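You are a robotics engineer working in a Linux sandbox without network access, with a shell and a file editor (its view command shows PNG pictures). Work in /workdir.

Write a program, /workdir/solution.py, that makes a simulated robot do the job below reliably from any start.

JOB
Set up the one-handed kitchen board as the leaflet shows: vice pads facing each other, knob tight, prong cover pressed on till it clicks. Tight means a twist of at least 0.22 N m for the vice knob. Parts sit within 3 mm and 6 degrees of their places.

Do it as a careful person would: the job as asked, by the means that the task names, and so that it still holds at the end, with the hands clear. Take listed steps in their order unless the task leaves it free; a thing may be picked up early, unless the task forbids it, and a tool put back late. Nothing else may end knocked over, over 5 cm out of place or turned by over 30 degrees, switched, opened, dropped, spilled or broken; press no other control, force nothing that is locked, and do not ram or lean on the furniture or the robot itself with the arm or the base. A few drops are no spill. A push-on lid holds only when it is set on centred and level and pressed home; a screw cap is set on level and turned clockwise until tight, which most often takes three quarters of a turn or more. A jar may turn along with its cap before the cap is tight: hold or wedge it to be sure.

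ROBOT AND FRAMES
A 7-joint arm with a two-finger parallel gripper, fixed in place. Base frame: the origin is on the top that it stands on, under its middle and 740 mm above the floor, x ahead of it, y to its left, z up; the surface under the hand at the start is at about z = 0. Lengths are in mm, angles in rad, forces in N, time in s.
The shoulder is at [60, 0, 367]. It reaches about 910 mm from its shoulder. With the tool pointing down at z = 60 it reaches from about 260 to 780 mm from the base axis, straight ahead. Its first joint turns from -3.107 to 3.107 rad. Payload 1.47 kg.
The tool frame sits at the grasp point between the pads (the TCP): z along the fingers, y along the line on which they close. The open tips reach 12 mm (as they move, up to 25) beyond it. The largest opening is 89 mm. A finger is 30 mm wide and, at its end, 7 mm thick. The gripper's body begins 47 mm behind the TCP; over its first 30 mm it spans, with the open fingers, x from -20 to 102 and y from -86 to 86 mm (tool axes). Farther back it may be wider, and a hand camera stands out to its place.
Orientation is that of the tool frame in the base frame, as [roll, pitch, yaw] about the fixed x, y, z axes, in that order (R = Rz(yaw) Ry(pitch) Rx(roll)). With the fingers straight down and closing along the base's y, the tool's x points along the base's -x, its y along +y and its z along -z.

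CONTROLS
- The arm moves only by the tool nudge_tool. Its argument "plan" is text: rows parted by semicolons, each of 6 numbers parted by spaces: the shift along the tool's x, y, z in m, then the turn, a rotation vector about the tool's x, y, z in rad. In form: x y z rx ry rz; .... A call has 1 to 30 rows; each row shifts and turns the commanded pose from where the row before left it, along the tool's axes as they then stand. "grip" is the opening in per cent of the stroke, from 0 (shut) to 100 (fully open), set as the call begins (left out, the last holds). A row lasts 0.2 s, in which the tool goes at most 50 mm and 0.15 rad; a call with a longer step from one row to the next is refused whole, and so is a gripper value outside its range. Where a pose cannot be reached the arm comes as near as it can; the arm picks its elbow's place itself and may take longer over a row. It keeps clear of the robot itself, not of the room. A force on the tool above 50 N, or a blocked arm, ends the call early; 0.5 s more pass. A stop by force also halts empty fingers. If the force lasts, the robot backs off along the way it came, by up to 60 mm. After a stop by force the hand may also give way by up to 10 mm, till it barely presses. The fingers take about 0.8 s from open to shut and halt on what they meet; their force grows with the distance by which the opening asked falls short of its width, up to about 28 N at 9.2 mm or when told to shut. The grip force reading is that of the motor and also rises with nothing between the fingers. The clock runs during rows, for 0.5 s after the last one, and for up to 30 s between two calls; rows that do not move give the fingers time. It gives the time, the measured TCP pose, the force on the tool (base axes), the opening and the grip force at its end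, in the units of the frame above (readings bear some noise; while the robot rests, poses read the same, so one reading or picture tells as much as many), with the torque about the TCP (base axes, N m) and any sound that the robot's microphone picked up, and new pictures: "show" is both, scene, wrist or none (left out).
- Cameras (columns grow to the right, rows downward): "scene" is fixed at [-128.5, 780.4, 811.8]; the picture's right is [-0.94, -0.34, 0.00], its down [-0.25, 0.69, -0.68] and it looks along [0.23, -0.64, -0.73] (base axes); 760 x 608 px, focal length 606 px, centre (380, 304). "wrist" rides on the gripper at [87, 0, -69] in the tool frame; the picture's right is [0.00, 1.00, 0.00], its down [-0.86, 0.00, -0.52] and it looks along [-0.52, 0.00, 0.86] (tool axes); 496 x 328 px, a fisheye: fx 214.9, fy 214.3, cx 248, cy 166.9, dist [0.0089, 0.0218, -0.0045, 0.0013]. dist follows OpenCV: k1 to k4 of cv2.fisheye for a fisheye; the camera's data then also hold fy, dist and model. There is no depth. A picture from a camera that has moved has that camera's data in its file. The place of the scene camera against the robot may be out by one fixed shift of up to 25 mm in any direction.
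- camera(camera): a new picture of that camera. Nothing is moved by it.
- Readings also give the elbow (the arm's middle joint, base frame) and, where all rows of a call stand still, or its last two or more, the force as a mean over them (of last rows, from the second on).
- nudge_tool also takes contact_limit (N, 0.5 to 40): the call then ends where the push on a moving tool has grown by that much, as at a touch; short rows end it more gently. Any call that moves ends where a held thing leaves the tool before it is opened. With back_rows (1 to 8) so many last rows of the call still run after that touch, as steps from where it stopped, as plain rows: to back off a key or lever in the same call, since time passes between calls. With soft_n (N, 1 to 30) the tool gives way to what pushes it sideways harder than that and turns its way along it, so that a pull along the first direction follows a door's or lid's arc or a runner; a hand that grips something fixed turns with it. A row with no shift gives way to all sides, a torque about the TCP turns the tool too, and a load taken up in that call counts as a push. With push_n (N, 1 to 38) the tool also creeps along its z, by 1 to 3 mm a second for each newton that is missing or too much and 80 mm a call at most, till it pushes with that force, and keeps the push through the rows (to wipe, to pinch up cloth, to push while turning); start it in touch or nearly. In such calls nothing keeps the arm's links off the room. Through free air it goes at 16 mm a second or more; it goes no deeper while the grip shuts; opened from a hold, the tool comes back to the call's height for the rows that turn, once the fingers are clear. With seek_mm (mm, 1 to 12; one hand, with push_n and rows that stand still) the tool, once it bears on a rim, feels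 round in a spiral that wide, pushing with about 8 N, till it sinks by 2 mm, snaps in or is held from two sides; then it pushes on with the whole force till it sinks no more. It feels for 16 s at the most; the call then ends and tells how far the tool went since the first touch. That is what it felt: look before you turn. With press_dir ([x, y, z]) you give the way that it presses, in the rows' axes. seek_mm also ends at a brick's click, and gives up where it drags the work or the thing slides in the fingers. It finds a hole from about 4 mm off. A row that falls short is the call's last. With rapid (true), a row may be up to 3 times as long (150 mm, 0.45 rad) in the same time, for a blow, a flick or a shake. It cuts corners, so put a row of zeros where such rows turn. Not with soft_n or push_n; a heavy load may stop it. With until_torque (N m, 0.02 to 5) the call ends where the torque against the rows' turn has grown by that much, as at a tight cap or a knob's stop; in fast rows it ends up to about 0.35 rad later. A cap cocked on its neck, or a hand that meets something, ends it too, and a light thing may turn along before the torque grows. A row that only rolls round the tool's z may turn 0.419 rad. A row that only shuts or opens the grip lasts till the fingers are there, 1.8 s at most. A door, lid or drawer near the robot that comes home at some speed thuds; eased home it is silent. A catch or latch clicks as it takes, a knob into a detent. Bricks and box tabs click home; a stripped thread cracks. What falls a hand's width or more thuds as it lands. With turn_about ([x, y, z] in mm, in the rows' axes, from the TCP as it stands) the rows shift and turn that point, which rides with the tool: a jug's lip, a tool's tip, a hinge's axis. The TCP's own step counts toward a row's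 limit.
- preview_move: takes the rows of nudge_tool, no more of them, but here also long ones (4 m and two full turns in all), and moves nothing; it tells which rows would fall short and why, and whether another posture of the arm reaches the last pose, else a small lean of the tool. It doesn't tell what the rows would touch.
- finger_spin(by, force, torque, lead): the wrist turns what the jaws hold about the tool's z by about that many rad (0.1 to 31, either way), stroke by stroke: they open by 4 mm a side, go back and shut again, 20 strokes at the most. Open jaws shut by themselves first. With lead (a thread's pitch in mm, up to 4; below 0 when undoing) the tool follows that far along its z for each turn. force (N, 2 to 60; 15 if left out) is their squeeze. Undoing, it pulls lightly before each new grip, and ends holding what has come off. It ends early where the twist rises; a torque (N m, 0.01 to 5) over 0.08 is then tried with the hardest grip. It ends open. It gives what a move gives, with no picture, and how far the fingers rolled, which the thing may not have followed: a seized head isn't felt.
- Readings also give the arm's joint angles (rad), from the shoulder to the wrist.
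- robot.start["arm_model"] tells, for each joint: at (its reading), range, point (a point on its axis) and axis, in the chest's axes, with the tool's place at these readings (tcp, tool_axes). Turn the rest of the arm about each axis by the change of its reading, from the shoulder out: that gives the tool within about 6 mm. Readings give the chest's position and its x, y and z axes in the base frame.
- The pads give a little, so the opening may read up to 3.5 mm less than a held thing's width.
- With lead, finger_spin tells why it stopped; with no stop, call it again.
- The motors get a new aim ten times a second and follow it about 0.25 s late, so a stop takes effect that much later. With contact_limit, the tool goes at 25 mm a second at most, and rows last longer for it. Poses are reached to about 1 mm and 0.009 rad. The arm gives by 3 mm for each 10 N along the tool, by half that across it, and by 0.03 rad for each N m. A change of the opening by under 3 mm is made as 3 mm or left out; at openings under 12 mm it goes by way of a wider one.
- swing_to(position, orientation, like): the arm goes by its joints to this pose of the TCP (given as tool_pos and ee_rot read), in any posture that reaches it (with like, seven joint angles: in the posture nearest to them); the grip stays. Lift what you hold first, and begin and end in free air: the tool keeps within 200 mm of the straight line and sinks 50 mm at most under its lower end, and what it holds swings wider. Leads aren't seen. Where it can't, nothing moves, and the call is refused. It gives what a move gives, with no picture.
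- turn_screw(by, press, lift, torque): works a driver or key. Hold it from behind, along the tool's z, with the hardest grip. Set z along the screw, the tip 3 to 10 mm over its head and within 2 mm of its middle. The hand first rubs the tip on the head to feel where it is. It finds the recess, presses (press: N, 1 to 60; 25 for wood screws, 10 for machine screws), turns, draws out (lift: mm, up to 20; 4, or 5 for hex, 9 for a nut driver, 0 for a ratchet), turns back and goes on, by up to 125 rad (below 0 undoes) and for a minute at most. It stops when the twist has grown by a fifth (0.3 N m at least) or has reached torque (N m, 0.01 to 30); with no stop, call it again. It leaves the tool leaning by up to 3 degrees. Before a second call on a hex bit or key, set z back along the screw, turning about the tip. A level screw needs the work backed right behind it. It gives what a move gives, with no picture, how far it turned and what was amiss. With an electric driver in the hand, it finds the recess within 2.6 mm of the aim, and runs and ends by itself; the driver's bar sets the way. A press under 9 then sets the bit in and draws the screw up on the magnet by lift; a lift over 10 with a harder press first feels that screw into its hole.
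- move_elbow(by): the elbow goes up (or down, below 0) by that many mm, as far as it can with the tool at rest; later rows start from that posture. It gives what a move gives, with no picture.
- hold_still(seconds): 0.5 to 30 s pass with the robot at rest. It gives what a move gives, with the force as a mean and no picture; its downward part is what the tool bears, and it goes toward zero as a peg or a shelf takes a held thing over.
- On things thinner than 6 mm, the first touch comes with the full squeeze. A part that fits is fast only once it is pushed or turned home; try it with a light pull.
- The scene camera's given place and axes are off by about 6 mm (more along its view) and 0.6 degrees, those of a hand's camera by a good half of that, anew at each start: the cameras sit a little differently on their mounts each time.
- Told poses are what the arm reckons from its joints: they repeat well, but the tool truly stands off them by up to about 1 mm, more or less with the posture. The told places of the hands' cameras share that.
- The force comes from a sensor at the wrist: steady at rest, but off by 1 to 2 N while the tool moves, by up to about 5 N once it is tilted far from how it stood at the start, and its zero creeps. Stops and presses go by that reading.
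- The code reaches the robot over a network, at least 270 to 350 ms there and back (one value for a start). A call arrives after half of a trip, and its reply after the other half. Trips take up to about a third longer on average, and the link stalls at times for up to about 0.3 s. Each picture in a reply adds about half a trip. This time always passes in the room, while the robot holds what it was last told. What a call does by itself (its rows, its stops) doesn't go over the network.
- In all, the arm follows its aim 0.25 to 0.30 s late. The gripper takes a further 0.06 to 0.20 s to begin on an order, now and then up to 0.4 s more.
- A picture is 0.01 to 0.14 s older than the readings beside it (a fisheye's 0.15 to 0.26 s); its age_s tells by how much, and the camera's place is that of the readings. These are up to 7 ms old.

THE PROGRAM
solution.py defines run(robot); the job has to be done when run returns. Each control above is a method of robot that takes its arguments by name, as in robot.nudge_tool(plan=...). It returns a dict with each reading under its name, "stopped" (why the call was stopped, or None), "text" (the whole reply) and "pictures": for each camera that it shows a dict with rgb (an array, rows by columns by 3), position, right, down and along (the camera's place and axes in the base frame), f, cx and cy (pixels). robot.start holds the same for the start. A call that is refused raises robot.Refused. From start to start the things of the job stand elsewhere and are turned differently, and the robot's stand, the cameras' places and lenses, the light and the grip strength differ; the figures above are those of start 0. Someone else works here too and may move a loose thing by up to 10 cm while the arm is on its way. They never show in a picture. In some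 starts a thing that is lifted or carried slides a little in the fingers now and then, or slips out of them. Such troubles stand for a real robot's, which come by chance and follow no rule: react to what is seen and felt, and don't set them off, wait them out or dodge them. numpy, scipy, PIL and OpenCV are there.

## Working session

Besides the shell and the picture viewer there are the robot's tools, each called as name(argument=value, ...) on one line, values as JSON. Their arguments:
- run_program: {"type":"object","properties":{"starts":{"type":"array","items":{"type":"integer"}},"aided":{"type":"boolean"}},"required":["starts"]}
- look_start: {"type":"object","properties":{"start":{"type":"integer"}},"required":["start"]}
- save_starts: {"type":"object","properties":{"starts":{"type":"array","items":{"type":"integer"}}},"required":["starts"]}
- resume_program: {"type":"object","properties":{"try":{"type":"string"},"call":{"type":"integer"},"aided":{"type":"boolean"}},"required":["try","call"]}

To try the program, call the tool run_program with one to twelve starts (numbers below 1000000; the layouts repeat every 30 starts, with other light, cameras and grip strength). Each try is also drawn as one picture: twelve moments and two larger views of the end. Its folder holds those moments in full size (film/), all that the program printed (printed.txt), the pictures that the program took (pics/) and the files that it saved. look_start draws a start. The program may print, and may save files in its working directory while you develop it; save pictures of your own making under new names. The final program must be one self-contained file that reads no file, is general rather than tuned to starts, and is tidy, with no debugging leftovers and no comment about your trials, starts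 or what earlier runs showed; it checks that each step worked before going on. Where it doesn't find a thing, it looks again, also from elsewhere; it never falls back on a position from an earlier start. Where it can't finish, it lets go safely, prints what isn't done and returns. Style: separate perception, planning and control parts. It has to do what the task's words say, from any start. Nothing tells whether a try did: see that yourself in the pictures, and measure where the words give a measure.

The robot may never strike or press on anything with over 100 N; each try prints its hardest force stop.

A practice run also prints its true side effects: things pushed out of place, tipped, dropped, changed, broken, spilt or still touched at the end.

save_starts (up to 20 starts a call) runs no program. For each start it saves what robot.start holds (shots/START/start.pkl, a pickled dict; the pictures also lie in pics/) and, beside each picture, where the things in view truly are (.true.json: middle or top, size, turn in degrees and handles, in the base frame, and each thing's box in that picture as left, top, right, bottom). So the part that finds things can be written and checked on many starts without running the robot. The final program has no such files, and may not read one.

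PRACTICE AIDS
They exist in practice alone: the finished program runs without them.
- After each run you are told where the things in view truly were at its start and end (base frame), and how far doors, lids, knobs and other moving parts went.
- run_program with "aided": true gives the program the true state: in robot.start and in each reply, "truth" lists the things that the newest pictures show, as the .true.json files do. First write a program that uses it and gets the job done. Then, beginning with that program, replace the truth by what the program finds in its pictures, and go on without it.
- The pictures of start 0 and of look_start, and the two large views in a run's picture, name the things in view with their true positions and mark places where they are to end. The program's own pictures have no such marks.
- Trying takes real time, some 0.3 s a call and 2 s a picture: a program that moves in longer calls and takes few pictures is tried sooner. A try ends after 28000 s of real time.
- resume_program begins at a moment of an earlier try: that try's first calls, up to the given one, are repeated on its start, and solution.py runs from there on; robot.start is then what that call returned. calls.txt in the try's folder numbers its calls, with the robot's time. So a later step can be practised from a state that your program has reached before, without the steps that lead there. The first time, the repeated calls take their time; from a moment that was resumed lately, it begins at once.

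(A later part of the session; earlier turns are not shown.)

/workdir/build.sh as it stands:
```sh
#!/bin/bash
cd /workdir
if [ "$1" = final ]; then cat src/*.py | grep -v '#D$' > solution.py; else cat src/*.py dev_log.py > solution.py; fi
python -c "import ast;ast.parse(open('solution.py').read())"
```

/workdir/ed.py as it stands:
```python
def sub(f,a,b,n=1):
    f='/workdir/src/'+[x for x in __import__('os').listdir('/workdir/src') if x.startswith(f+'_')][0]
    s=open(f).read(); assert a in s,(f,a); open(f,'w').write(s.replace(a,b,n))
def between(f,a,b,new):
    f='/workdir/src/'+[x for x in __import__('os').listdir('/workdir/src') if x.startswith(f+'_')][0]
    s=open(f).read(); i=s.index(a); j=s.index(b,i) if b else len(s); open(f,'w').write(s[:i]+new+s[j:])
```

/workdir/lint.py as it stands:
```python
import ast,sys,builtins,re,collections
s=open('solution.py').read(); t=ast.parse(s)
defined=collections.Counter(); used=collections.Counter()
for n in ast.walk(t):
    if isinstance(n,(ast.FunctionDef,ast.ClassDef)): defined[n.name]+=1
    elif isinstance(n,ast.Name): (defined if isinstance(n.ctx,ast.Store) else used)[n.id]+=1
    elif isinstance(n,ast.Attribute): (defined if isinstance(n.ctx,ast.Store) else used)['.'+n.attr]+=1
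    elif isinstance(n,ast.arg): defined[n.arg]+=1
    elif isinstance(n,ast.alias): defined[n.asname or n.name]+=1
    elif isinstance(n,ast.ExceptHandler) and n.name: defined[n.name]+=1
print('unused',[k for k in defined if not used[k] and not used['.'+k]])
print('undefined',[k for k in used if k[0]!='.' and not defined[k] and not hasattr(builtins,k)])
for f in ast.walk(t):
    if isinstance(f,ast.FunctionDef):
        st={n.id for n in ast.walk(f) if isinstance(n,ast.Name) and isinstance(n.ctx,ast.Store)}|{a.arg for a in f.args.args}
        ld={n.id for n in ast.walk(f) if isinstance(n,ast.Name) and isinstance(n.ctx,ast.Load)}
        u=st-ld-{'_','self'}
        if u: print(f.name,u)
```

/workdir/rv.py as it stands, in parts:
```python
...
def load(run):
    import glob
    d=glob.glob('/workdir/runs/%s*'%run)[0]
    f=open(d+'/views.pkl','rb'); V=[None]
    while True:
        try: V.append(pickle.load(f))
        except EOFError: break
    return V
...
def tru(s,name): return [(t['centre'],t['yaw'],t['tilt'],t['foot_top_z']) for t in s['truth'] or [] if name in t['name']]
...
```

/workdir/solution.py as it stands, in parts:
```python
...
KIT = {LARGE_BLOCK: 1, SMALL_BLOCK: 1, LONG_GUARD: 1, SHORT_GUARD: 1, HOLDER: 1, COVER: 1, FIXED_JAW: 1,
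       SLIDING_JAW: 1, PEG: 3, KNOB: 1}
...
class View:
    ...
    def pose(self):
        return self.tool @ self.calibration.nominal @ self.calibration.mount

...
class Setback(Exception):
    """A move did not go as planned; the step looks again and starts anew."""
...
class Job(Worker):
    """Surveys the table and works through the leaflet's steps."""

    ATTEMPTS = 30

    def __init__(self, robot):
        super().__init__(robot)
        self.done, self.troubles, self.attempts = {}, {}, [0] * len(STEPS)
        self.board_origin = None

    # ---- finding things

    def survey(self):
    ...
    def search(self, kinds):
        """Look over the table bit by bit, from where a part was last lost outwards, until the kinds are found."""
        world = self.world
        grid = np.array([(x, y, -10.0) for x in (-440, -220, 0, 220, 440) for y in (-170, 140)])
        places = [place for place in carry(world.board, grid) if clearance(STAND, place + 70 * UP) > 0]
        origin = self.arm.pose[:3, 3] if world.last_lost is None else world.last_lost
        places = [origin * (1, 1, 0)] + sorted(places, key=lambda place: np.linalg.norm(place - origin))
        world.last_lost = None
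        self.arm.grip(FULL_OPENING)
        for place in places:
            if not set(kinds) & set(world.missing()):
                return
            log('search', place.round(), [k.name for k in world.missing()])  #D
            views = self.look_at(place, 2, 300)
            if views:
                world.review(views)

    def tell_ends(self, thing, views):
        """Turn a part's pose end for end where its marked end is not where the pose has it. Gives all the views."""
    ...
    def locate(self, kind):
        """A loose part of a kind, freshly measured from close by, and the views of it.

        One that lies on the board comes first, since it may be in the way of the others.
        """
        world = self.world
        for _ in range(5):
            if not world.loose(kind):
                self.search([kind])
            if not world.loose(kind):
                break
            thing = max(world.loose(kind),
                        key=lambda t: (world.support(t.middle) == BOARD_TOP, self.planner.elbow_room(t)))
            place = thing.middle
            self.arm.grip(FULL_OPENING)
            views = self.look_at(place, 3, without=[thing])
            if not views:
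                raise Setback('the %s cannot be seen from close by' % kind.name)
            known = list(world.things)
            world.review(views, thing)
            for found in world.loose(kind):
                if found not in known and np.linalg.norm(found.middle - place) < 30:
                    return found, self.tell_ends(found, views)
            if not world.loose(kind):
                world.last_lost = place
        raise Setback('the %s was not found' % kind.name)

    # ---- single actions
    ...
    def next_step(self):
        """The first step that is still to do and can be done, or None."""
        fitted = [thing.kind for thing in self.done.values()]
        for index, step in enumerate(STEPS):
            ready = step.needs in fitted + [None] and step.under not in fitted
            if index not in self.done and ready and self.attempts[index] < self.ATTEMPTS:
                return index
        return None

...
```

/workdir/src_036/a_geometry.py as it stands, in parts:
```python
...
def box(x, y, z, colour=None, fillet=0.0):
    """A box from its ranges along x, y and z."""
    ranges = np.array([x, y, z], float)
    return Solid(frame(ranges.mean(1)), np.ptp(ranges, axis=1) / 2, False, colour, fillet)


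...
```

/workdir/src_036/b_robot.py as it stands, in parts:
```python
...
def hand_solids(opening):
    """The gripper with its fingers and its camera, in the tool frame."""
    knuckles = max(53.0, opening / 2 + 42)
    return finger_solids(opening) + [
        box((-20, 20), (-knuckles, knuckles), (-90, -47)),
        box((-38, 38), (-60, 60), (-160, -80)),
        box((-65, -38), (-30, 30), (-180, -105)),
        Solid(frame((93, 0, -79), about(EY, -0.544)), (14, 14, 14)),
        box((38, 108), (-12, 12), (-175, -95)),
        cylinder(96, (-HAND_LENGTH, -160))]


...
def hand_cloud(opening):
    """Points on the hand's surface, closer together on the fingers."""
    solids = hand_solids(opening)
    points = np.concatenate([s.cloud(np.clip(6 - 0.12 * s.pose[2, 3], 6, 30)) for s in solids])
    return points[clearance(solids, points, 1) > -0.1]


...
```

View /workdir/runs/042_start56/film.png

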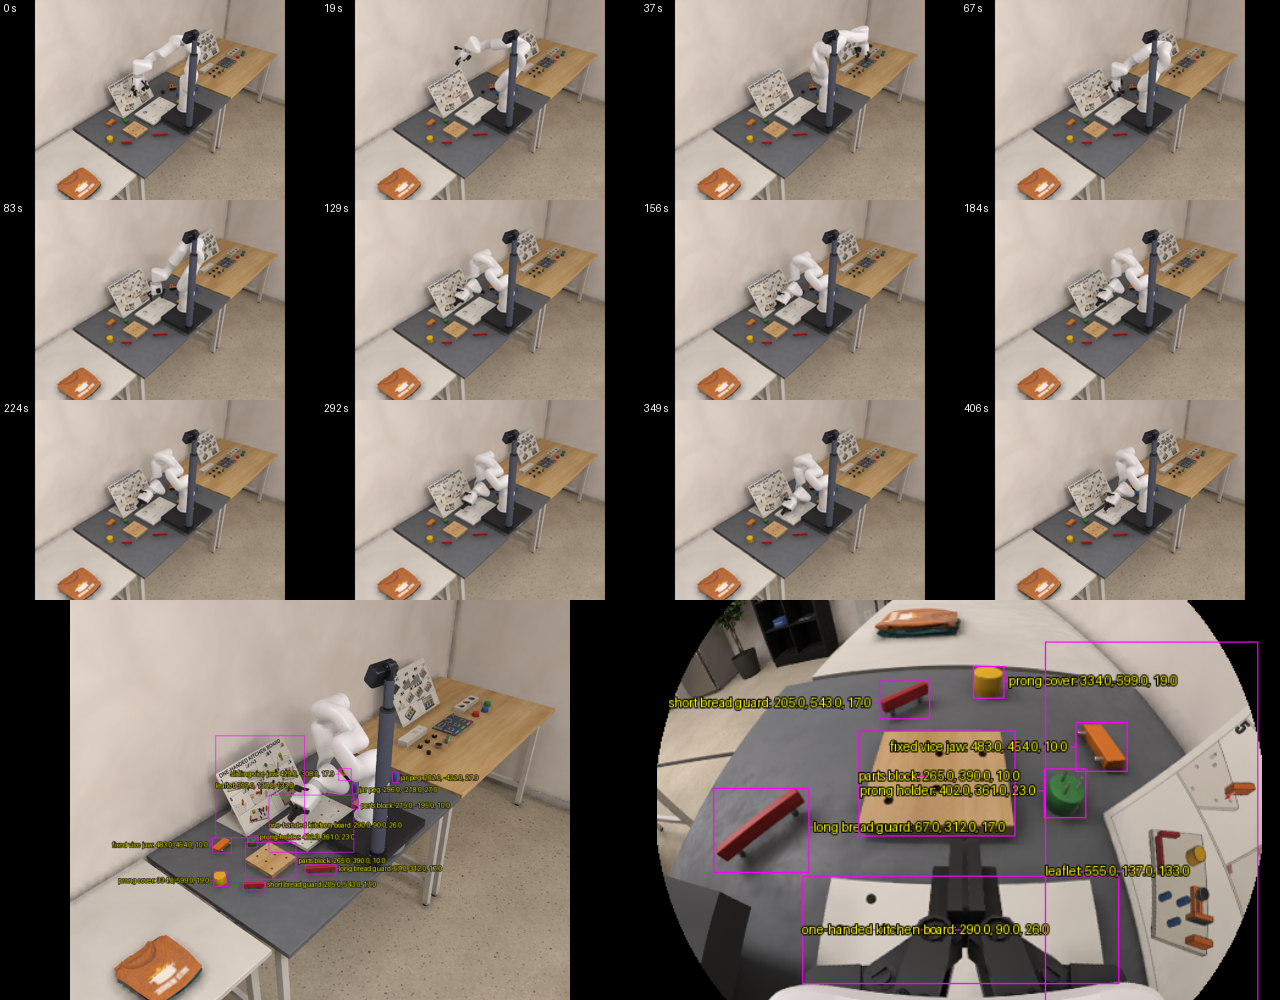

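```bash
cd /workdir; python - <<'E'
from ed import *
sub('b',"""        box((-65, -38), (-30, 30), (-180, -105)),
""","""        box((-55, -38), (-18, 18), (-105, -81)),
        box((-65, -38), (-30, 30), (-180, -105)),
""")
E
grep -n "hand_solids" src/*.py; cat > q.py <<'E'
from rv import *
print(len(hand_cloud(0)))
h=hand_cloud(0); print(h[(h[:,0]<-40)&(h[:,2]>-106)].round(0).tolist())
E
OMP_NUM_THREADS=1 python q.py
```

```text
src/b_robot.py:35:def hand_solids(opening):
src/b_robot.py:51:    solids = hand_solids(opening)
src/d_vision.py:47:        self.hand = placed(hand_solids(opening) + [box((-20, 25), (-70, 70), (-80, -44))], self.tool)
src/g_grasps.py:41:    hand = hand_solids(width + 4) + hand_solids(min(width + PLAY, FULL_OPENING))
src/g_grasps.py:146:        hand = hand_solids(min(width + self.play, FULL_OPENING))
1802
[[-55.0, -12.0, -99.0], [-55.0, 0.0, -99.0], [-55.0, 12.0, -99.0], [-55.0, -12.0, -87.0], [-55.0, 0.0, -87.0], [-55.0, 12.0, -87.0], [-46.0, -18.0, -99.0], [-46.0, -18.0, -87.0], [-46.0, 18.0, -99.0], [-46.0, 18.0, -87.0], [-46.0, -12.0, -105.0], [-46.0, 0.0, -105.0], [-46.0, 12.0, -105.0], [-46.0, -12.0, -81.0], [-46.0, 0.0, -81.0], [-46.0, 12.0, -81.0], [-46.0, -18.0, -105.0], [-46.0, -18.0, -81.0], [-46.0, 18.0, -105.0], [-46.0, 18.0, -81.0], [-55.0, -12.0, -105.0], [-55.0, 0.0, -105.0], [-55.0, 12.0, -105.0], [-55.0, -12.0, -81.0], [-55.0, 0.0, -81.0], [-55.0, 12.0, -81.0], [-55.0, -18.0, -99.0], [-55.0, -18.0, -87.0], [-55.0, 18.0, -99.0], [-55.0, 18.0, -87.0], [-55.0, -18.0, -105.0], [-55.0, -18.0, -81.0], [-55.0, 18.0, -105.0], [-55.0, 18.0, -81.0], [-58.0, -20.0, -105.0], [-45.0, -20.0, -105.0], [-58.0, 0.0, -105.0], [-45.0, 0.0, -105.0], [-58.0, 20.0, -105.0], [-45.0, 20.0, -105.0], [-58.0, -30.0, -105.0], [-45.0, -30.0, -105.0], [-58.0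, 30.0, -105.0], [-45.0, 30.0, -105.0], [-65.0, -20.0, -105.0], [-65.0, 0.0, -105.0], [-65.0, 20.0, -105.0], [-65.0, -30.0, -105.0], [-65.0, 30.0, -105.0]]
```

```bash
cd /workdir; ./build.sh; cat dev_drop2.py >> solution.py; echo "DROPS, CAP = {2: 2, 3: 2, 5: 0, 6: 2}, 20" >> solution.py; cat sm2.py
```

```text
import sys,glob,re,collections
for d in sorted(glob.glob('/workdir/runs/%s_start*'%sys.argv[1])):
    print('===',d.split('/')[-1]); cur=None; blocks=[]
    for l in open(d+'/log0.txt'):
        t=l[15:].strip(); f=l.split()
        if t.startswith('==== '):
            if t!=cur or 'done' in blocks[-1]: blocks.append(collections.Counter()); blocks[-1].name=t[10:]+' v'+f[2]+' c'+f[0]; cur=t
            blocks[-1]['n']+=1
        elif not blocks: continue
        elif t.startswith('SETBACK'): blocks[-1][t[8:40]]+=1
        elif t.startswith('TESTDROP'): blocks[-1].name+=' DROP v'+f[2]+' '+t[t.index('['):]
        elif t.startswith('drag '): blocks[-1]['drag']+=1
        elif t.startswith('plan False'): blocks[-1]['stop']+=1
        elif t.startswith('search'): blocks[-1]['search']+=1
    for b in blocks:
        if b['n']>int(sys.argv[2]): print('  ',b.name,dict(b))
```

run_program(starts=[2,3,6,10,11,12], aided=true)

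```text
start 2: the program ran to its end; ended at 1949 s after 1001 calls; force stops 0; side effects: none; picture: runs/043_start2/film.png
truly, at the start (base frame, mm): long bread guard middle [379.0, 5.0, 20.0], turned 32.0 degrees; short bread guard middle [261.0, 164.0, 17.0], turned 37.0 degrees; prong holder middle [252.0, 235.0, 23.0], turned 85.0 degrees; fixed vice jaw middle [101.0, -168.0, 10.0], turned 168.0 degrees; sliding vice jaw middle [304.0, -561.0, 17.0], turned 140.0 degrees; jar peg middle [175.0, -552.0, 11.0], turned -109.0 degrees; jar peg middle [197.0, -793.0, 27.0], turned -55.0 degrees; jar peg middle [126.0, -695.0, 27.0], turned 117.0 degrees; prong cover middle [515.0, 107.0, 19.0], turned 57.0 degrees; vice knob middle [434.0, -554.0, 14.0], turned 88.0 degrees; leaflet middle [542.0, -287.0, 133.0], turned -88.0 degrees; one-handed kitchen board middle [290.0, -310.0, 26.0], turned -90.0 degrees; parts block middle [262.0, 40.0, 10.0], turned -96.0 degrees
truly, at the end (base frame, mm): long bread guard middle [379.0, 5.0, 20.0], turned 32.0 degrees; short bread guard middle [261.0, 164.0, 17.0], turned 37.0 degrees; fixed vice jaw middle [101.0, -168.0, 10.0], turned 168.0 degrees; sliding vice jaw middle [349.0, -354.0, 45.0], turned -90.0 degrees; jar peg middle [175.0, -552.0, 11.0], turned -109.0 degrees; jar peg middle [197.0, -793.0, 27.0], turned -55.0 degrees; jar peg middle [126.0, -695.0, 27.0], turned 117.0 degrees; prong cover middle [345.0, -216.0, 48.0], turned -178.0 degrees; vice knob middle [350.0, -330.0, 53.0], turned -148.0 degrees; one-handed kitchen board middle [290.0, -310.0, 26.0], turned -90.0 degrees; leaflet middle [542.0, -287.0, 133.0], turned -88.0 degrees; parts block middle [106.0, -566.0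, 10.0], turned -108.0 degrees; parts block middle [262.0, 40.0, 10.0], turned -96.0 degrees
Not done: short bread guard (it is not in its place).
Not done: long bread guard (it is not in its place).
Not done: fixed vice jaw (it is not in its place).
Not done: jar peg (it is not in its place).
Not done: jar peg (it is not in its place).
Not done: jar peg (it is not in its place).

start 3: the program ran to its end; ended at 7693 s after 2225 calls; force stops 0; side effects: none; picture: runs/043_start3/film.png
truly, at the start (base frame, mm): long bread guard middle [86.0, 563.0, 17.0], turned -45.0 degrees; short bread guard middle [38.0, 358.0, 17.0], turned -167.0 degrees; prong holder middle [223.0, 666.0, 23.0], turned -167.0 degrees; fixed vice jaw middle [435.0, 461.0, 10.0], turned 146.0 degrees; sliding vice jaw middle [459.0, -111.0, 17.0], turned -58.0 degrees; jar peg middle [369.0, -23.0, 27.0], turned 115.0 degrees; jar peg middle [144.0, -263.0, 27.0], turned -106.0 degrees; jar peg middle [320.0, -66.0, 27.0], turned 80.0 degrees; prong cover middle [293.0, 615.0, 19.0], turned -162.0 degrees; vice knob middle [276.0, -261.0, 14.0], turned -155.0 degrees; leaflet middle [569.0, 190.0, 133.0], turned -90.0 degrees; one-handed kitchen board middle [290.0, 190.0, 26.0], turned -90.0 degrees
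truly, at the end (base frame, mm): long bread guard middle [86.0, 563.0, 17.0], turned -45.0 degrees; short bread guard middle [38.0, 358.0, 17.0], turned -167.0 degrees; fixed vice jaw middle [435.0, 461.0, 10.0], turned 146.0 degrees; sliding vice jaw middle [350.0, 146.0, 45.0], turned -90.0 degrees; jar peg middle [369.0, -68.0, 11.0], turned -39.0 degrees; jar peg middle [296.0, -34.0, 11.0], turned 0.0 degrees; prong cover middle [344.0, 285.0, 48.0], turned 45.0 degrees; parts block middle [265.0, 490.0, 10.0], turned -90.0 degrees
Not done: short bread guard (it is not in its place).
Not done: long bread guard (it is not in its place).
Not done: fixed vice jaw (it is not in its place).
Not done: vice knob (the vice knob was not found).
Not done: jar peg (it is not in its place).
Not done: jar peg (it is not in its place).
Not done: jar peg (it is not in its place).

start 6: the program ran to its end; ended at 1571 s after 764 calls; force stops 0; side effects: none; picture: runs/043_start6/film.png
truly, at the start (base frame, mm): long bread guard middle [616.0, -425.0, 17.0], turned -56.0 degrees; short bread guard middle [689.0, -79.0, 17.0], turned -99.0 degrees; prong holder middle [734.0, -368.0, 23.0], turned 173.0 degrees; fixed vice jaw middle [826.0, -210.0, 10.0], turned 65.0 degrees; sliding vice jaw middle [4.0, -373.0, 17.0], turned -48.0 degrees; jar peg middle [-9.0, -272.0, 27.0], turned -105.0 degrees; jar peg middle [61.0, -279.0, 27.0], turned 7.0 degrees; jar peg middle [-94.0, -298.0, 27.0], turned -62.0 degrees; prong cover middle [444.0, -92.0, 19.0], turned -122.0 degrees; vice knob middle [-130.0, -239.0, 14.0], turned -57.0 degrees; parts block middle [590.0, -265.0, 10.0], turned 180.0 degrees
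truly, at the end (base frame, mm): long bread guard middle [616.0, -425.0, 17.0], turned -56.0 degrees; short bread guard middle [689.0, -79.0, 17.0], turned -99.0 degrees; fixed vice jaw middle [826.0, -210.0, 10.0], turned 65.0 degrees; sliding vice jaw middle [245.0, -350.0, 45.0], turned 180.0 degrees; jar peg middle [-9.0, -272.0, 27.0], turned -105.0 degrees; jar peg middle [61.0, -279.0, 27.0], turned 7.0 degrees; jar peg middle [-94.0, -298.0, 27.0], turned -62.0 degrees; prong cover middle [385.0, -345.0, 48.0], turned -128.0 degrees; vice knob middle [270.0, -350.0, 53.0], turned -43.0 degrees; one-handed kitchen board middle [290.0, -290.0, 26.0], turned 180.0 degrees; leaflet middle [299.0, -537.0, 133.0], turned 176.0 degrees; parts block middle [5.0, -215.0, 10.0], turned 180.0 degrees; parts block middle [590.0, -265.0, 10.0], turned 180.0 degrees
Not done: short bread guard (it is not in its place).
Not done: long bread guard (it is not in its place).
Not done: fixed vice jaw (it is not in its place).
Not done: jar peg (it is not in its place).
Not done: jar peg (it is not in its place).
Not done: jar peg (it is not in its place).

start 10: the program ran to its end; ended at 1435 s after 730 calls; force stops 0; side effects: none; picture: runs/043_start10/film.png
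truly, at the start (base frame, mm): long bread guard middle [375.0, 287.0, 17.0], turned 102.0 degrees; short bread guard middle [46.0, 247.0, 20.0], turned 9.0 degrees; prong holder middle [161.0, 451.0, 23.0], turned 77.0 degrees; fixed vice jaw middle [69.0, 430.0, 10.0], turned -164.0 degrees; sliding vice jaw middle [328.0, -204.0, 17.0], turned -90.0 degrees; jar peg middle [423.0, -171.0, 27.0], turned 9.0 degrees; jar peg middle [300.0, -329.0, 27.0], turned -133.0 degrees; jar peg middle [430.0, -246.0, 27.0], turned -52.0 degrees; prong cover middle [326.0, 505.0, 19.0], turned 121.0 degrees; leaflet middle [569.0, 40.0, 133.0], turned -90.0 degrees; parts block middle [146.0, 303.0, 10.0], turned -83.0 degrees
truly, at the end (base frame, mm): long bread guard middle [375.0, 287.0, 17.0], turned 102.0 degrees; short bread guard middle [46.0, 247.0, 20.0], turned 9.0 degrees; fixed vice jaw middle [94.0, 494.0, 10.0], turned -166.0 degrees; sliding vice jaw middle [349.0, -5.0, 45.0], turned -91.0 degrees; jar peg middle [423.0, -171.0, 27.0], turned 9.0 degrees; jar peg middle [300.0, -329.0, 27.0], turned -133.0 degrees; jar peg middle [430.0, -246.0, 27.0], turned -52.0 degrees; prong cover middle [345.0, 135.0, 48.0], turned 50.0 degrees; vice knob middle [349.0, 20.0, 53.0], turned -110.0 degrees; one-handed kitchen board middle [289.0, 40.0, 26.0], turned -90.0 degrees; leaflet middle [569.0, 40.0, 133.0], turned -90.0 degrees; parts block middle [215.0, -245.0, 10.0], turned -90.0 degrees; parts block middle [146.0, 303.0, 10.0], turned -83.0 degrees
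Not done: short bread guard (it is not in its place).
Not done: long bread guard (it is not in its place).
Not done: fixed vice jaw (it is not in its place).
Not done: jar peg (it is not in its place).
Not done: jar peg (it is not in its place).
Not done: jar peg (it is not in its place).

start 11: the program ran to its end; ended at 1625 s after 818 calls; force stops 0; side effects: none; picture: runs/043_start11/film.png
truly, at the start (base frame, mm): long bread guard middle [58.0, 284.0, 17.0], turned -89.0 degrees; short bread guard middle [330.0, 336.0, 17.0], turned -85.0 degrees; prong holder middle [478.0, 391.0, 23.0], turned -148.0 degrees; fixed vice jaw middle [65.0, 466.0, 10.0], turned -133.0 degrees; sliding vice jaw middle [337.0, -315.0, 17.0], turned -45.0 degrees; jar peg middle [225.0, -264.0, 27.0], turned -126.0 degrees; jar peg middle [15.0, -250.0, 27.0], turned -9.0 degrees; jar peg middle [225.0, -210.0, 27.0], turned 21.0 degrees; prong cover middle [386.0, 332.0, 19.0], turned 171.0 degrees; vice knob middle [389.0, -150.0, 14.0], turned 83.0 degrees; leaflet middle [519.0, 40.0, 133.0], turned -90.0 degrees; one-handed kitchen board middle [240.0, 40.0, 26.0], turned -90.0 degrees; parts block middle [215.0, 340.0, 10.0], turned -90.0 degrees
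truly, at the end (base frame, mm): long bread guard middle [58.0, 284.0, 17.0], turned -89.0 degrees; short bread guard middle [330.0, 336.0, 17.0], turned -85.0 degrees; fixed vice jaw middle [65.0, 466.0, 10.0], turned -133.0 degrees; sliding vice jaw middle [299.0, -4.0, 45.0], turned -93.0 degrees; jar peg middle [225.0, -264.0, 27.0], turned -126.0 degrees; jar peg middle [15.0, -250.0, 27.0], turned -9.0 degrees; jar peg middle [225.0, -210.0, 27.0], turned 21.0 degrees; prong cover middle [295.0, 134.0, 48.0], turned 133.0 degrees; vice knob middle [299.0, 19.0, 53.0], turned 77.0 degrees; one-handed kitchen board middle [239.0, 39.0, 26.0], turned -90.0 degrees; leaflet middle [519.0, 40.0, 133.0], turned -90.0 degrees; parts block middle [215.0, 340.0, 10.0], turned -90.0 degrees; parts block middle [165.0, -245.0, 10.0], turned -90.0 degrees
Not done: short bread guard (it is not in its place).
Not done: long bread guard (it is not in its place).
Not done: fixed vice jaw (it is not in its place).
Not done: jar peg (it is not in its place).
Not done: jar peg (it is not in its place).
Not done: jar peg (it is not in its place).

start 12: the program ran to its end; ended at 1312 s after 648 calls; force stops 0; side effects: none; picture: runs/043_start12/film.png
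truly, at the start (base frame, mm): long bread guard middle [537.0, 310.0, 17.0], turned 147.0 degrees; short bread guard middle [579.0, 24.0, 17.0], turned 148.0 degrees; prong holder middle [301.0, 215.0, 23.0], turned 21.0 degrees; fixed vice jaw middle [694.0, 242.0, 10.0], turned -94.0 degrees; sliding vice jaw middle [170.0, -346.0, 17.0], turned 165.0 degrees; jar peg middle [50.0, -176.0, 27.0], turned 52.0 degrees; jar peg middle [184.0, -226.0, 27.0], turned -148.0 degrees; jar peg middle [248.0, -453.0, 27.0], turned -16.0 degrees; prong cover middle [610.0, 351.0, 19.0], turned -169.0 degrees; one-handed kitchen board middle [339.0, -71.0, 26.0], turned -135.0 degrees; leaflet middle [606.0, -170.0, 133.0], turned -135.0 degrees; parts block middle [534.0, 159.0, 10.0], turned -135.0 degrees
truly, at the end (base frame, mm): long bread guard middle [537.0, 310.0, 17.0], turned 147.0 degrees; short bread guard middle [579.0, 24.0, 17.0], turned 148.0 degrees; fixed vice jaw middle [694.0, 242.0, 10.0], turned -94.0 degrees; sliding vice jaw middle [350.0, -150.0, 45.0], turned -138.0 degrees; jar peg middle [50.0, -176.0, 27.0], turned 52.0 degrees; jar peg middle [184.0, -226.0, 27.0], turned -148.0 degrees; jar peg middle [248.0, -453.0, 27.0], turned -16.0 degrees; prong cover middle [449.0, -51.0, 48.0], turned -116.0 degrees; vice knob middle [368.0, -133.0, 53.0], turned 91.0 degrees; one-handed kitchen board middle [342.0, -76.0, 26.0], turned -137.0 degrees; leaflet middle [606.0, -170.0, 133.0], turned -135.0 degrees; parts block middle [85.0, -219.0, 10.0], turned -135.0 degrees; parts block middle [534.0, 159.0, 10.0], turned -135.0 degrees
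Not done: short bread guard (it is not in its place).
Not done: long bread guard (it is not in its place).
Not done: fixed vice jaw (it is not in its place).
Not done: jar peg (it is not in its place).
Not done: jar peg (it is not in its place).
Not done: jar peg (it is not in its place).
```

```bash
cd /workdir; python sm2.py 043 0 | cut -c1-330; grep -c "push \[" runs/043_*/log0.txt; grep -n "step vice knob" runs/043_start3/log0.txt | head -3
```

```text
=== 043_start10
   prong holder v19 c49 DROP v23 [221. 332.   0.] 2 DROP v31 [327. 169.   0.] -11 {'n': 3, 'the part slipped out': 2, 'search': 2}
   prong cover v41 c157 DROP v45 [300. 175.   0.] -10 DROP v54 [322. 206.   0.] -4 {'n': 3, 'the part slipped out': 2, 'search': 2}
   sliding vice jaw v67 c269 {'n': 1}
   vice knob v75 c317 DROP v79 [ 257. -291.    0.] 17 DROP v103 [ 209. -161.    0.] 9 {'n': 7, 'the part slipped out': 2, 'search': 2, 'stop': 3}
=== 043_start11
   prong holder v19 c48 DROP v23 [310. 187.   0.] -11 DROP v29 [298. 209.   0.] -1 {'n': 4, 'the part slipped out': 2, 'search': 2, 'stop': 1}
   prong cover v46 c191 DROP v50 [291. 213.   0.] 4 DROP v73 [ 241. -104.    0.] -10 {'n': 4, 'the part slipped out': 2, 'search': 2, 'stop': 1}
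   sliding vice jaw v86 c383 {'n': 1}
   vice knob v94 c432 DROP v98 [369. -75.   0.] 20 DROP v107 [352. -49.   0.] 3 {'n': 6, 'the part slipped out': 2, 'search': 2, 'stop': 3}
=== 043_start12
   prong holder v19 c54 DROP v23 [376. 148.   0.] 21 DROP v29 [394.  54.   0.] -10 {'n': 3, 'the part slipped out': 2, 'search': 2}
   prong cover v39 c151 DROP v43 [487.  20.   0.] -2 DROP v52 [486.  40.   0.] 12 {'n': 4, 'the part slipped out': 2, 'search': 2, 'stop': 1}
   sliding vice jaw v74 c321 {'n': 1}
   vice knob v82 c364 DROP v86 [ 344. -126.    0.] -10 DROP v101 [ 344. -226.    0.] 3 {'n': 4, 'the part slipped out': 2, 'search': 2, 'stop': 1}
=== 043_start2
   prong holder v43 c117 DROP v47 [ 325. -118.    0.] 21 DROP v53 [ 337. -153.    0.] -10 {'n': 3, 'the part slipped out': 2, 'search': 2}
   prong cover v63 c220 DROP v96 [ 155. -325.    0.] 24 {'n': 5, 'the part slipped out': 2, 'search': 2, 'stop': 2}
   sliding vice jaw v109 c452 {'n': 1}
   vice knob v117 c498 DROP v121 [ 332. -360.    0.] -10 DROP v136 [ 323. -358.    0.] -10 {'n': 8, 'the part slipped out': 2, 'search': 2, 'stop': 5, 'the fingers did not close on the': 1}
=== 043_start3
   prong holder v19 c53 DROP v23 [359. 288.   0.] -9 DROP v29 [413. 339.   0.] 13 {'n': 4, 'the part slipped out': 2, 'search': 2, 'stop': 1}
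   prong cover v45 c193 DROP v49 [310. 421.   0.] -2 DROP v58 [324. 304.   0.] -10 {'n': 4, 'the part slipped out': 2, 'search': 2, 'stop': 1}
   sliding vice jaw v77 c349 {'n': 2, 'the part is no longer where it w': 1}
   vice knob v92 c415 DROP v96 [325. -82.   0.] 8 DROP v123 [384. -12.   0.] 9 {'n': 20, 'the part slipped out': 2, 'search': 185, 'drag': 2, 'stop': 2, 'the vice knob was not found': 14, 'the fingers did not close on the': 1}
=== 043_start6
   prong holder v19 c47 DROP v26 [ 484. -364.    0.] 24 DROP v32 [ 463. -345.    0.] 3 {'n': 6, 'the part slipped out': 2, 'search': 2, 'drag': 1, 'stop': 1}
   prong cover v56 c253 DROP v60 [ 411. -199.    0.] -9 DROP v69 [ 468. -290.    0.] 8 {'n': 5, 'the part slipped out': 2, 'search': 2, 'stop': 2}
   sliding vice jaw v102 c472 {'n': 1}
   vice knob v110 c520 DROP v114 [ 146. -332.    0.] -10 DROP v123 [ 259. -398.    0.] -3 {'n': 3, 'the part slipped out': 2, 'search': 2}
runs/043_start10/log0.txt:1
runs/043_start11/log0.txt:0
runs/043_start12/log0.txt:0
runs/043_start2/log0.txt:0
runs/043_start3/log0.txt:0
runs/043_start6/log0.txt:1
134: 415   886  92 ==== step vice knob
142: 439   936  96 ==== step vice knob
154: 476  1063 104 ==== step vice knob
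```

```bash
cd /workdir; sed -n '134,235p' runs/043_start3/log0.txt | grep -v " board 0\| board 1" | cut -c1-190
```

```text
 415   886  92 ==== step vice knob
 425   907  95 admit vice knob [ 276.5 -261.2   18.5] [ 0. -0.  1.] q0.88 a0.68 p4619
 426   911  95 plan True c1.9 w35 [ 277 -261   38] tilt0 [350 170  78] tilt0
 429   916  96    pre-grasp q0.83 a0.68 [ 0.14   0.185 -0.021 -0.    -0.    -0.   ]
 435   929  96    gripped 35.2 28.0 [ 0.576  0.018 -0.096 -0.    -0.001 -0.   ] [-0.07 -0.2   0.79]
 437   934  96 TESTDROP vice knob [325. -82.   0.] 8
 439   936  96 LOST vice knob 0.0 [324.9 -81.6 121.6]
 439   936  96 SETBACK the part slipped out 
 439   936  96 ==== step vice knob
 440   938  96 search [325. -82.   0.] ['vice knob']
 444   945  98 forget jar peg [320. -65.  32.] q0.08 a-0.46 p980
 444   945  98 admit jar peg [311.1 -28.6  11.1] [ 1.  0. -0.] q0.74 a0.77 p924
 444   945  98 admit vice knob [261.2 -68.4  17.8] [ 1.  0. -0.] q0.46 a0.60 p1314
 454   993 101 admit vice knob [261.1 -68.3  17.9] [ 1. -0.  0.] q0.53 a0.60 p4077
 462  1020 104 inspect sliding vice jaw q0.90 a0.62 [ 0.773  0.108  0.026  0.006 -0.     0.   ]
 462  1020 104 drag [261.064 -68.341  63.195] [-0. -0. -1.] [ 32.873 -42.841   0.   ]
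 472  1054 104    cut: stopped in row 6: the force on the tool changed by as much as was aske [261.2 -67.9  59.8] [-0.2 -0.2  0.4]
 472  1054 104    pressed [ 0.136  0.441 -3.395  0.003  0.003 -0.005] [-0.2 -0.2  0.4]
 473  1059 104    dragged [ 32.936 -41.859  -9.695   0.003   0.003  -0.005] [ 0.  -0.2  0.6] .002, 2.344] elbow: [163.1, -39.1, 644.0] joints allow a turn about the tool's z of: [1.396, -6.2
 476  1063 104 ==== step vice knob
 485  1080 107 admit vice knob [282.5 -72.4  17.7] [ 1. -0.  0.] q0.30 a0.57 p4431
 494  1108 110 admit vice knob [280.3 -71.8  18.7] [0.55 0.68 0.47] q0.61 a0.67 p4103
 502  1134 113 inspect sliding vice jaw q0.90 a0.61 [0.73  0.121 0.007 0.005 0.001 0.001]
 503  1139 113 plan False c3.4 w35 [280 -80  37] tilt24 [ 373 -288   33] tilt45
 506  1146 114    pre-grasp q0.59 a0.67 [-0.095 -0.302 -0.003  0.    -0.    -0.001]
 513  1161 114    gripped 36.0 27.3 [-0.276 -0.681  0.806  0.002  0.001  0.   ] [-0.59 -0.01  3.33]
 518  1171 115    in hand a0.70 
 524  1183 116    in hand a0.69 
 525  1187 116    cut: stopped in row 12: the force on the tool changed by as much as was ask [ 372.8 -288.9   33.5] [-0.4 -0.5  1.1]
 525  1187 116    touch [ 0.406 -1.093  0.505  0.002  0.004 -0.   ] [-0.06  0.06  0.76] False
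 527  1192 116 ==== step vice knob
 539  1211 119 admit vice knob [ 362.1 -278.3   18.4] [ 0. -0.  1.] q0.92 a0.68 p4574
 547  1228 122 inspect sliding vice jaw q0.94 a0.62 [ 0.799  0.123 -0.01  -0.001  0.    -0.001]
 548  1231 122 plan True c1.9 w35 [ 362 -278   38] tilt0 [350 170  78] tilt0
 551  1237 123    pre-grasp q0.79 a0.70 [ 0.062 -0.03  -0.027  0.    -0.     0.   ]
 554  1247 123    gripped 36.0 28.0 [-0.14   0.257 -0.82   0.     0.001  0.003] [-0.02 -0.46  0.42]
 557  1253 123 TESTDROP vice knob [384. -12.   0.] 9
 559  1256 123 LOST vice knob 0.0 [383.2 -12.  121.6]
 559  1256 123 SETBACK the part slipped out 
 559  1256 123 ==== step vice knob
 560  1258 123 search [383. -12.   0.] ['vice knob']
 565  1267 125 forget jar peg [369. -23.  32.] q0.00 a-0.88 p1024
 565  1267 125 admit jar peg [366.1 -71.3  11. ] [ 1. -0. -0.] q0.85 a0.77 p1060
 565  1267 125 admit vice knob [543.7 -35.9  18.2] [ 0. -0.  1.] q0.31 a0.70 p849
 573  1299 128 admit vice knob [544.  -35.3  18.4] [ 0. -0.  1.] q0.29 a0.69 p2943
 582  1326 131 inspect sliding vice jaw q0.90 a0.64 [ 0.741  0.105  0.105  0.001 -0.001  0.   ]
 582  1326 131 drag [544.036 -51.634  50.633] [-0.     0.841 -0.54 ] [  8.615 -65.435   0.   ]
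 590  1366 131    cut: stopped in row 17: the force on the tool changed by as much as was ask [546.3 -60.2  52.9] [-0.5 -2.2  3.5]
 593  1374 131 ==== step vice knob
 604  1394 134 admit vice knob [357.1  80.6  46.1] [ 1. -0.  0.] q0.41 a0.58 p734
 615  1456 137 search [357.  81.   0.] ['vice knob']
 619  1463 139 search [430. 190.  18.] ['vice knob']
 624  1502 141 search [430. -30.  19.] ['vice knob']
 630  1520 143 search [430. 410.  18.] ['vice knob']
 636  1550 145 search [ 430. -250.   19.] ['vice knob']
 643  1579 147 search [120. 410.  18.] ['vice knob']
 649  1597 149 search [ 120. -250.   18.] ['vice knob']
 656  1619 151 search [430. 630.  18.] ['vice knob']
 665  1640 153 search [120. 630.  18.] ['vice knob']
 670  1655 155 SETBACK the vice knob was not found 
 670  1655 155 ==== step vice knob
 671  1673 155 search [218. 566.   0.] ['vice knob']
 676  1681 157 search [120. 630.  18.] ['vice knob']
 680  1695 159 search [120. 410.  18.] ['vice knob']
 685  1720 161 search [430. 630.  18.] ['vice knob']
 691  1735 163 search [430. 410.  18.] ['vice knob']
 696  1746 165 admit vice knob [167.8  89.1  46.2] [ 0. -0.  1.] q0.24 a0.70 p228
 705  1770 168 admit vice knob [166.7  79.5  40.7] [-0.9  -0.28  0.33] q0.18 a0.67 p3792
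 712  1791 171 inspect sliding vice jaw q0.96 a0.48 [ 0.727  0.062  0.169 -0.001 -0.002 -0.001]
 713  1796 171 plan False c4.9 w35 [179  80  55] tilt41 [ 486 -189   35] tilt30
 717  1804 172    pre-grasp q0.06 a0.70 [-0.061  0.221  0.003 -0.     0.     0.   ]
 723  1816 172    gripped 0.0 18.9 [ 0.58  -0.452  0.508  0.     0.     0.006] [-0.23 -0.93  0.65]
 723  1816 172 SETBACK the fingers did not close on the part 
 725  1820 172 ==== step vice knob
 735  1863 175 search [167.  80.   0.] ['vice knob']
 740  1872 177 search [430. 190.  18.] ['vice knob']
 745  1906 179 search [430. -30.  19.] ['vice knob']
 749  1926 181 search [120. 410.  18.] ['vice knob']
 754  1942 183 search [ 120. -250.   18.] ['vice knob']
 761  1964 185 search [430. 410.  18.] ['vice knob']
 767  1980 187 search [ 430. -250.   19.] ['vice knob']
 774  2007 189 search [120. 630.  18.] ['vice knob']
 781  2030 191 search [430. 630.  18.] ['vice knob']
 786  2043 193 SETBACK the vice knob was not found 
 786  2043 193 ==== step vice knob
 787  2050 193 search [353. 659.   0.] ['vice knob']
 793  2062 195 search [430. 630.  18.] ['vice knob']
 799  2077 197 search [120. 630.  18.] ['vice knob']
 803  2086 199 admit vice knob [320.  409.7  35.6] [0.18 0.5  0.85] q0.55 a0.57 p151
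 812  2114 202 admit vice knob [172.8 229.1  45.7] [ 1. -0.  0.] q0.23 a0.69 p527
 822  2164 205 search [173. 229.   0.] ['vice knob']
 826  2171 207 search [120. 410.  18.] ['vice knob']
 830  2189 209 search [430. 190.  18.] ['vice knob']
 834  2208 211 search [430. 410.  18.] ['vice knob']
 839  2218 213 admit vice knob [178.2 170.8  45.7] [ 1. -0. -0.] q0.22 a0.65 p503
 849  2283 216 search [178. 171.   0.] ['vice knob']
 854  2292 218 search [120. 410.  18.] ['vice knob']
```

```bash
cd /workdir; cat > q.py <<'E'
from rv import *
V=load('043_start3')
last=None
for k,s in enumerate(V):
    if s is None or k<92: continue
    t=tru(s,'knob')
    if t:
        c=(tuple(t[0][0]),t[0][2])
        if c!=last: print(k,t)
        last=c
        lk=k
print(lk,len(V))
print([ (k,[(t[0],t[2]) for t in tru(V[k],'peg')]) for k in (94,96,100,104,110,116,123,126,130,140,150)])
E
OMP_NUM_THREADS=1 python q.py
```

```text
93 [([276.0, -261.0, 14.0], -155.0, 0, [0.0, 27.0])]
97 [([264.0, -64.0, 18.0], -37.0, 90, [-7.0, 43.0])]
105 [([283.0, -69.0, 16.0], -55.0, 62, [-11.0, 43.0])]
115 [([362.0, -277.0, 97.0], -138.0, 0, [84.0, 111.0])]
116 [([362.0, -277.0, 21.0], -138.0, 1, [7.0, 34.0])]
117 [([362.0, -278.0, 14.0], -138.0, 0, [0.0, 27.0])]
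125 [([547.0, -32.0, 17.0], 162.0, 65, [-12.0, 45.0])]
132 [([536.0, -22.0, 18.0], 162.0, 90, [-7.0, 43.0])]
651 655
[(94, [([369.0, -23.0, 27.0], 0), ([144.0, -263.0, 27.0], 0), ([320.0, -66.0, 27.0], 0)]), (96, [([369.0, -23.0, 27.0], 0), ([144.0, -263.0, 27.0], 0), ([320.0, -66.0, 27.0], 0)]), (100, [([369.0, -23.0, 27.0], 0), ([144.0, -263.0, 27.0], 0), ([312.0, -33.0, 11.0], 90)]), (104, [([369.0, -23.0, 27.0], 0), ([144.0, -263.0, 27.0], 0), ([312.0, -33.0, 11.0], 90)]), (110, [([369.0, -23.0, 27.0], 0), ([144.0, -263.0, 27.0], 0), ([312.0, -33.0, 11.0], 90)]), (116, [([369.0, -23.0, 27.0], 0), ([144.0, -263.0, 27.0], 0), ([312.0, -33.0, 11.0], 90)]), (123, [([369.0, -23.0, 27.0], 0), ([144.0, -263.0, 27.0], 0), ([312.0, -33.0, 11.0], 90)]), (126, [([369.0, -68.0, 11.0], 90), ([144.0, -263.0, 27.0], 0), ([296.0, -34.0, 11.0], 90)]), (130, [([369.0, -68.0, 11.0], 90), ([144.0, -263.0, 27.0], 0), ([296.0, -34.0, 11.0], 90)]), (140, [([369.0, -68.0, 11.0], 90), ([144.0, -263.0, 27.0], 0), ([296.0, -34.0, 11.0], 90)]), (150, [([369.0, -68.0, 11.0], 90), ([144.0, -263.0, 27.0], 0), ([296.0, -34.0, 11.0], 90)])]
```

```bash
cd /workdir; grep -n "import" src/a_geometry.py; python - <<'E'
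from ed import *
sub('j',"""    ATTEMPTS = 30
""","""    ATTEMPTS, VAIN_SEARCHES = 30, 4
""")
sub('j',"""        self.board_origin = None

""","""        self.sightings, self.vain_searches = {kind: [] for kind in KIT}, dict.fromkeys(KIT, 0)
        self.board_origin = None

""")
sub('j',"""        origin = self.arm.pose[:3, 3] if world.last_lost is None else world.last_lost
""","""        places += [place for kind in set(kinds) for place in self.sightings[kind][-3:]]
        origin = self.arm.pose[:3, 3] if world.last_lost is None else world.last_lost
""")
sub('j',"""                    return found, self.tell_ends(found, views)
""","""                    self.sightings[kind].append(found.middle)
                    return found, self.tell_ends(found, views)
""")
sub('j',"""        raise Setback('the %s was not found' % kind.name)
""","""        self.vain_searches[kind] += 1
        raise Setback('the %s was not found' % kind.name)
""")
sub('j',"""            if index not in self.done and ready and self.attempts[index] < self.ATTEMPTS:
""","""            hopeful = self.attempts[index] < self.ATTEMPTS and self.vain_searches[step.kind] < self.VAIN_SEARCHES
            if index not in self.done and ready and hopeful:
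""")
E
./build.sh final; python lint.py; awk 'length>120' solution.py; grep -n "def missing" -A8 solution.py; grep -n "push \[" -B3 -A6 runs/043_start10/log0.txt runs/043_start6/log0.txt | cut -c1-200
```

```text
6:import contextlib
7:import functools
8:import itertools
9:from collections import namedtuple
11:import cv2
12:import numpy as np
13:from scipy.spatial import ConvexHull
14:from scipy.spatial.transform import Rotation
unused ['_']
undefined []
883:    def missing(self):
884-        return [kind for kind, count in KIT.items() if len(self.of_kind(kind)) < count]
885-
886-    def backdrop(self):
887-        leaflet = [] if self.leaflet is None else placed(LEAFLET_BODY, self.leaflet)
888-        return leaflet + [WALL.moved(self.board)]
889-
890-    def solids(self, without=(), slab=True):
891-        """Everything that stands in the hand's way."""
runs/043_start10/log0.txt-122- 354   715  84 admit vice knob [ 284.1 -294.4   17.3] [1. 0. 0.] q0.63 a0.65 p4196
runs/043_start10/log0.txt-123- 362   731  87 board 1.0 402 1.0 [ 0.159  0.045 -0.27  -0.001 -0.    -0.001]
runs/043_start10/log0.txt-124- 362   731  87 inspect sliding vice jaw q0.89 a0.68 [ 0.866 -0.46   0.151 -0.    -0.001 -0.007]
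runs/043_start10/log0.txt:125: 362   731  87 push [ 265.272 -324.55    33.243] [ 0.131 -0.317 -0.939] [13.011 31.412  0.   ]
runs/043_start10/log0.txt-126- 372   772  87    pushed [14.228 31.45   0.157 -0.    -0.001 -0.007] [ 0.2 -0.6 -0.1]
runs/043_start10/log0.txt-127- 374   776  87 ==== step vice knob
runs/043_start10/log0.txt-128- 385   793  90 admit vice knob [ 292.8 -266.5   17.6] [ 1. -0. -0.] q0.76 a0.62 p4026
runs/043_start10/log0.txt-129- 393   810  93 board 1.0 450 1.0 [ 0.15  -0.188  0.076  0.     0.001 -0.   ]
runs/043_start10/log0.txt-130- 393   810  93 inspect sliding vice jaw q0.88 a0.63 [ 0.924 -0.614  0.277 -0.003 -0.001 -0.008]
runs/043_start10/log0.txt-131- 394   814  93 plan False c4.0 w35 [ 307 -264   32] tilt45 [  72 -443   33] tilt45
--
runs/043_start6/log0.txt-37- 125   272  34 admit prong holder [ 496.5 -295.5   18.9] [0.44 0.13 0.89] q0.53 a0.77 p1666
runs/043_start6/log0.txt-38- 133   287  37 admit prong holder [ 496.2 -295.9   20. ] [ 1. -0.  0.] q0.72 a0.84 p5413
runs/043_start6/log0.txt-39- 133   287  37    ends -0.25
runs/043_start6/log0.txt:40: 133   287  37 push [ 490.443 -252.271   29.259] [ 0.  0. -1.] [ 11.486 -87.247   0.   ]
runs/043_start6/log0.txt-41- 143   330  37    pushed [ 11.257 -86.529  -0.259   0.001  -0.006   0.   ] [0.2 0.2 0.1]
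runs/043_start6/log0.txt-42- 145   334  37 ==== step prong holder
runs/043_start6/log0.txt-43- 153   349  40 admit prong holder [ 487.9 -366.2   20.1] [ 1. -0. -0.] q0.74 a0.84 p5640
runs/043_start6/log0.txt-44- 153   349  40    ends -0.25
runs/043_start6/log0.txt-45- 153   349  40 drag [ 487.905 -366.171   68.392] [-0. -0. -1.] [22.173 -9.184  0.   ]
runs/043_start6/log0.txt-46- 164   386  40    cut: stopped in row 9: the force on the tool changed by as much as was aske [ 488.5 -366.3   64. ] [0.1 0.1 0.8]
```

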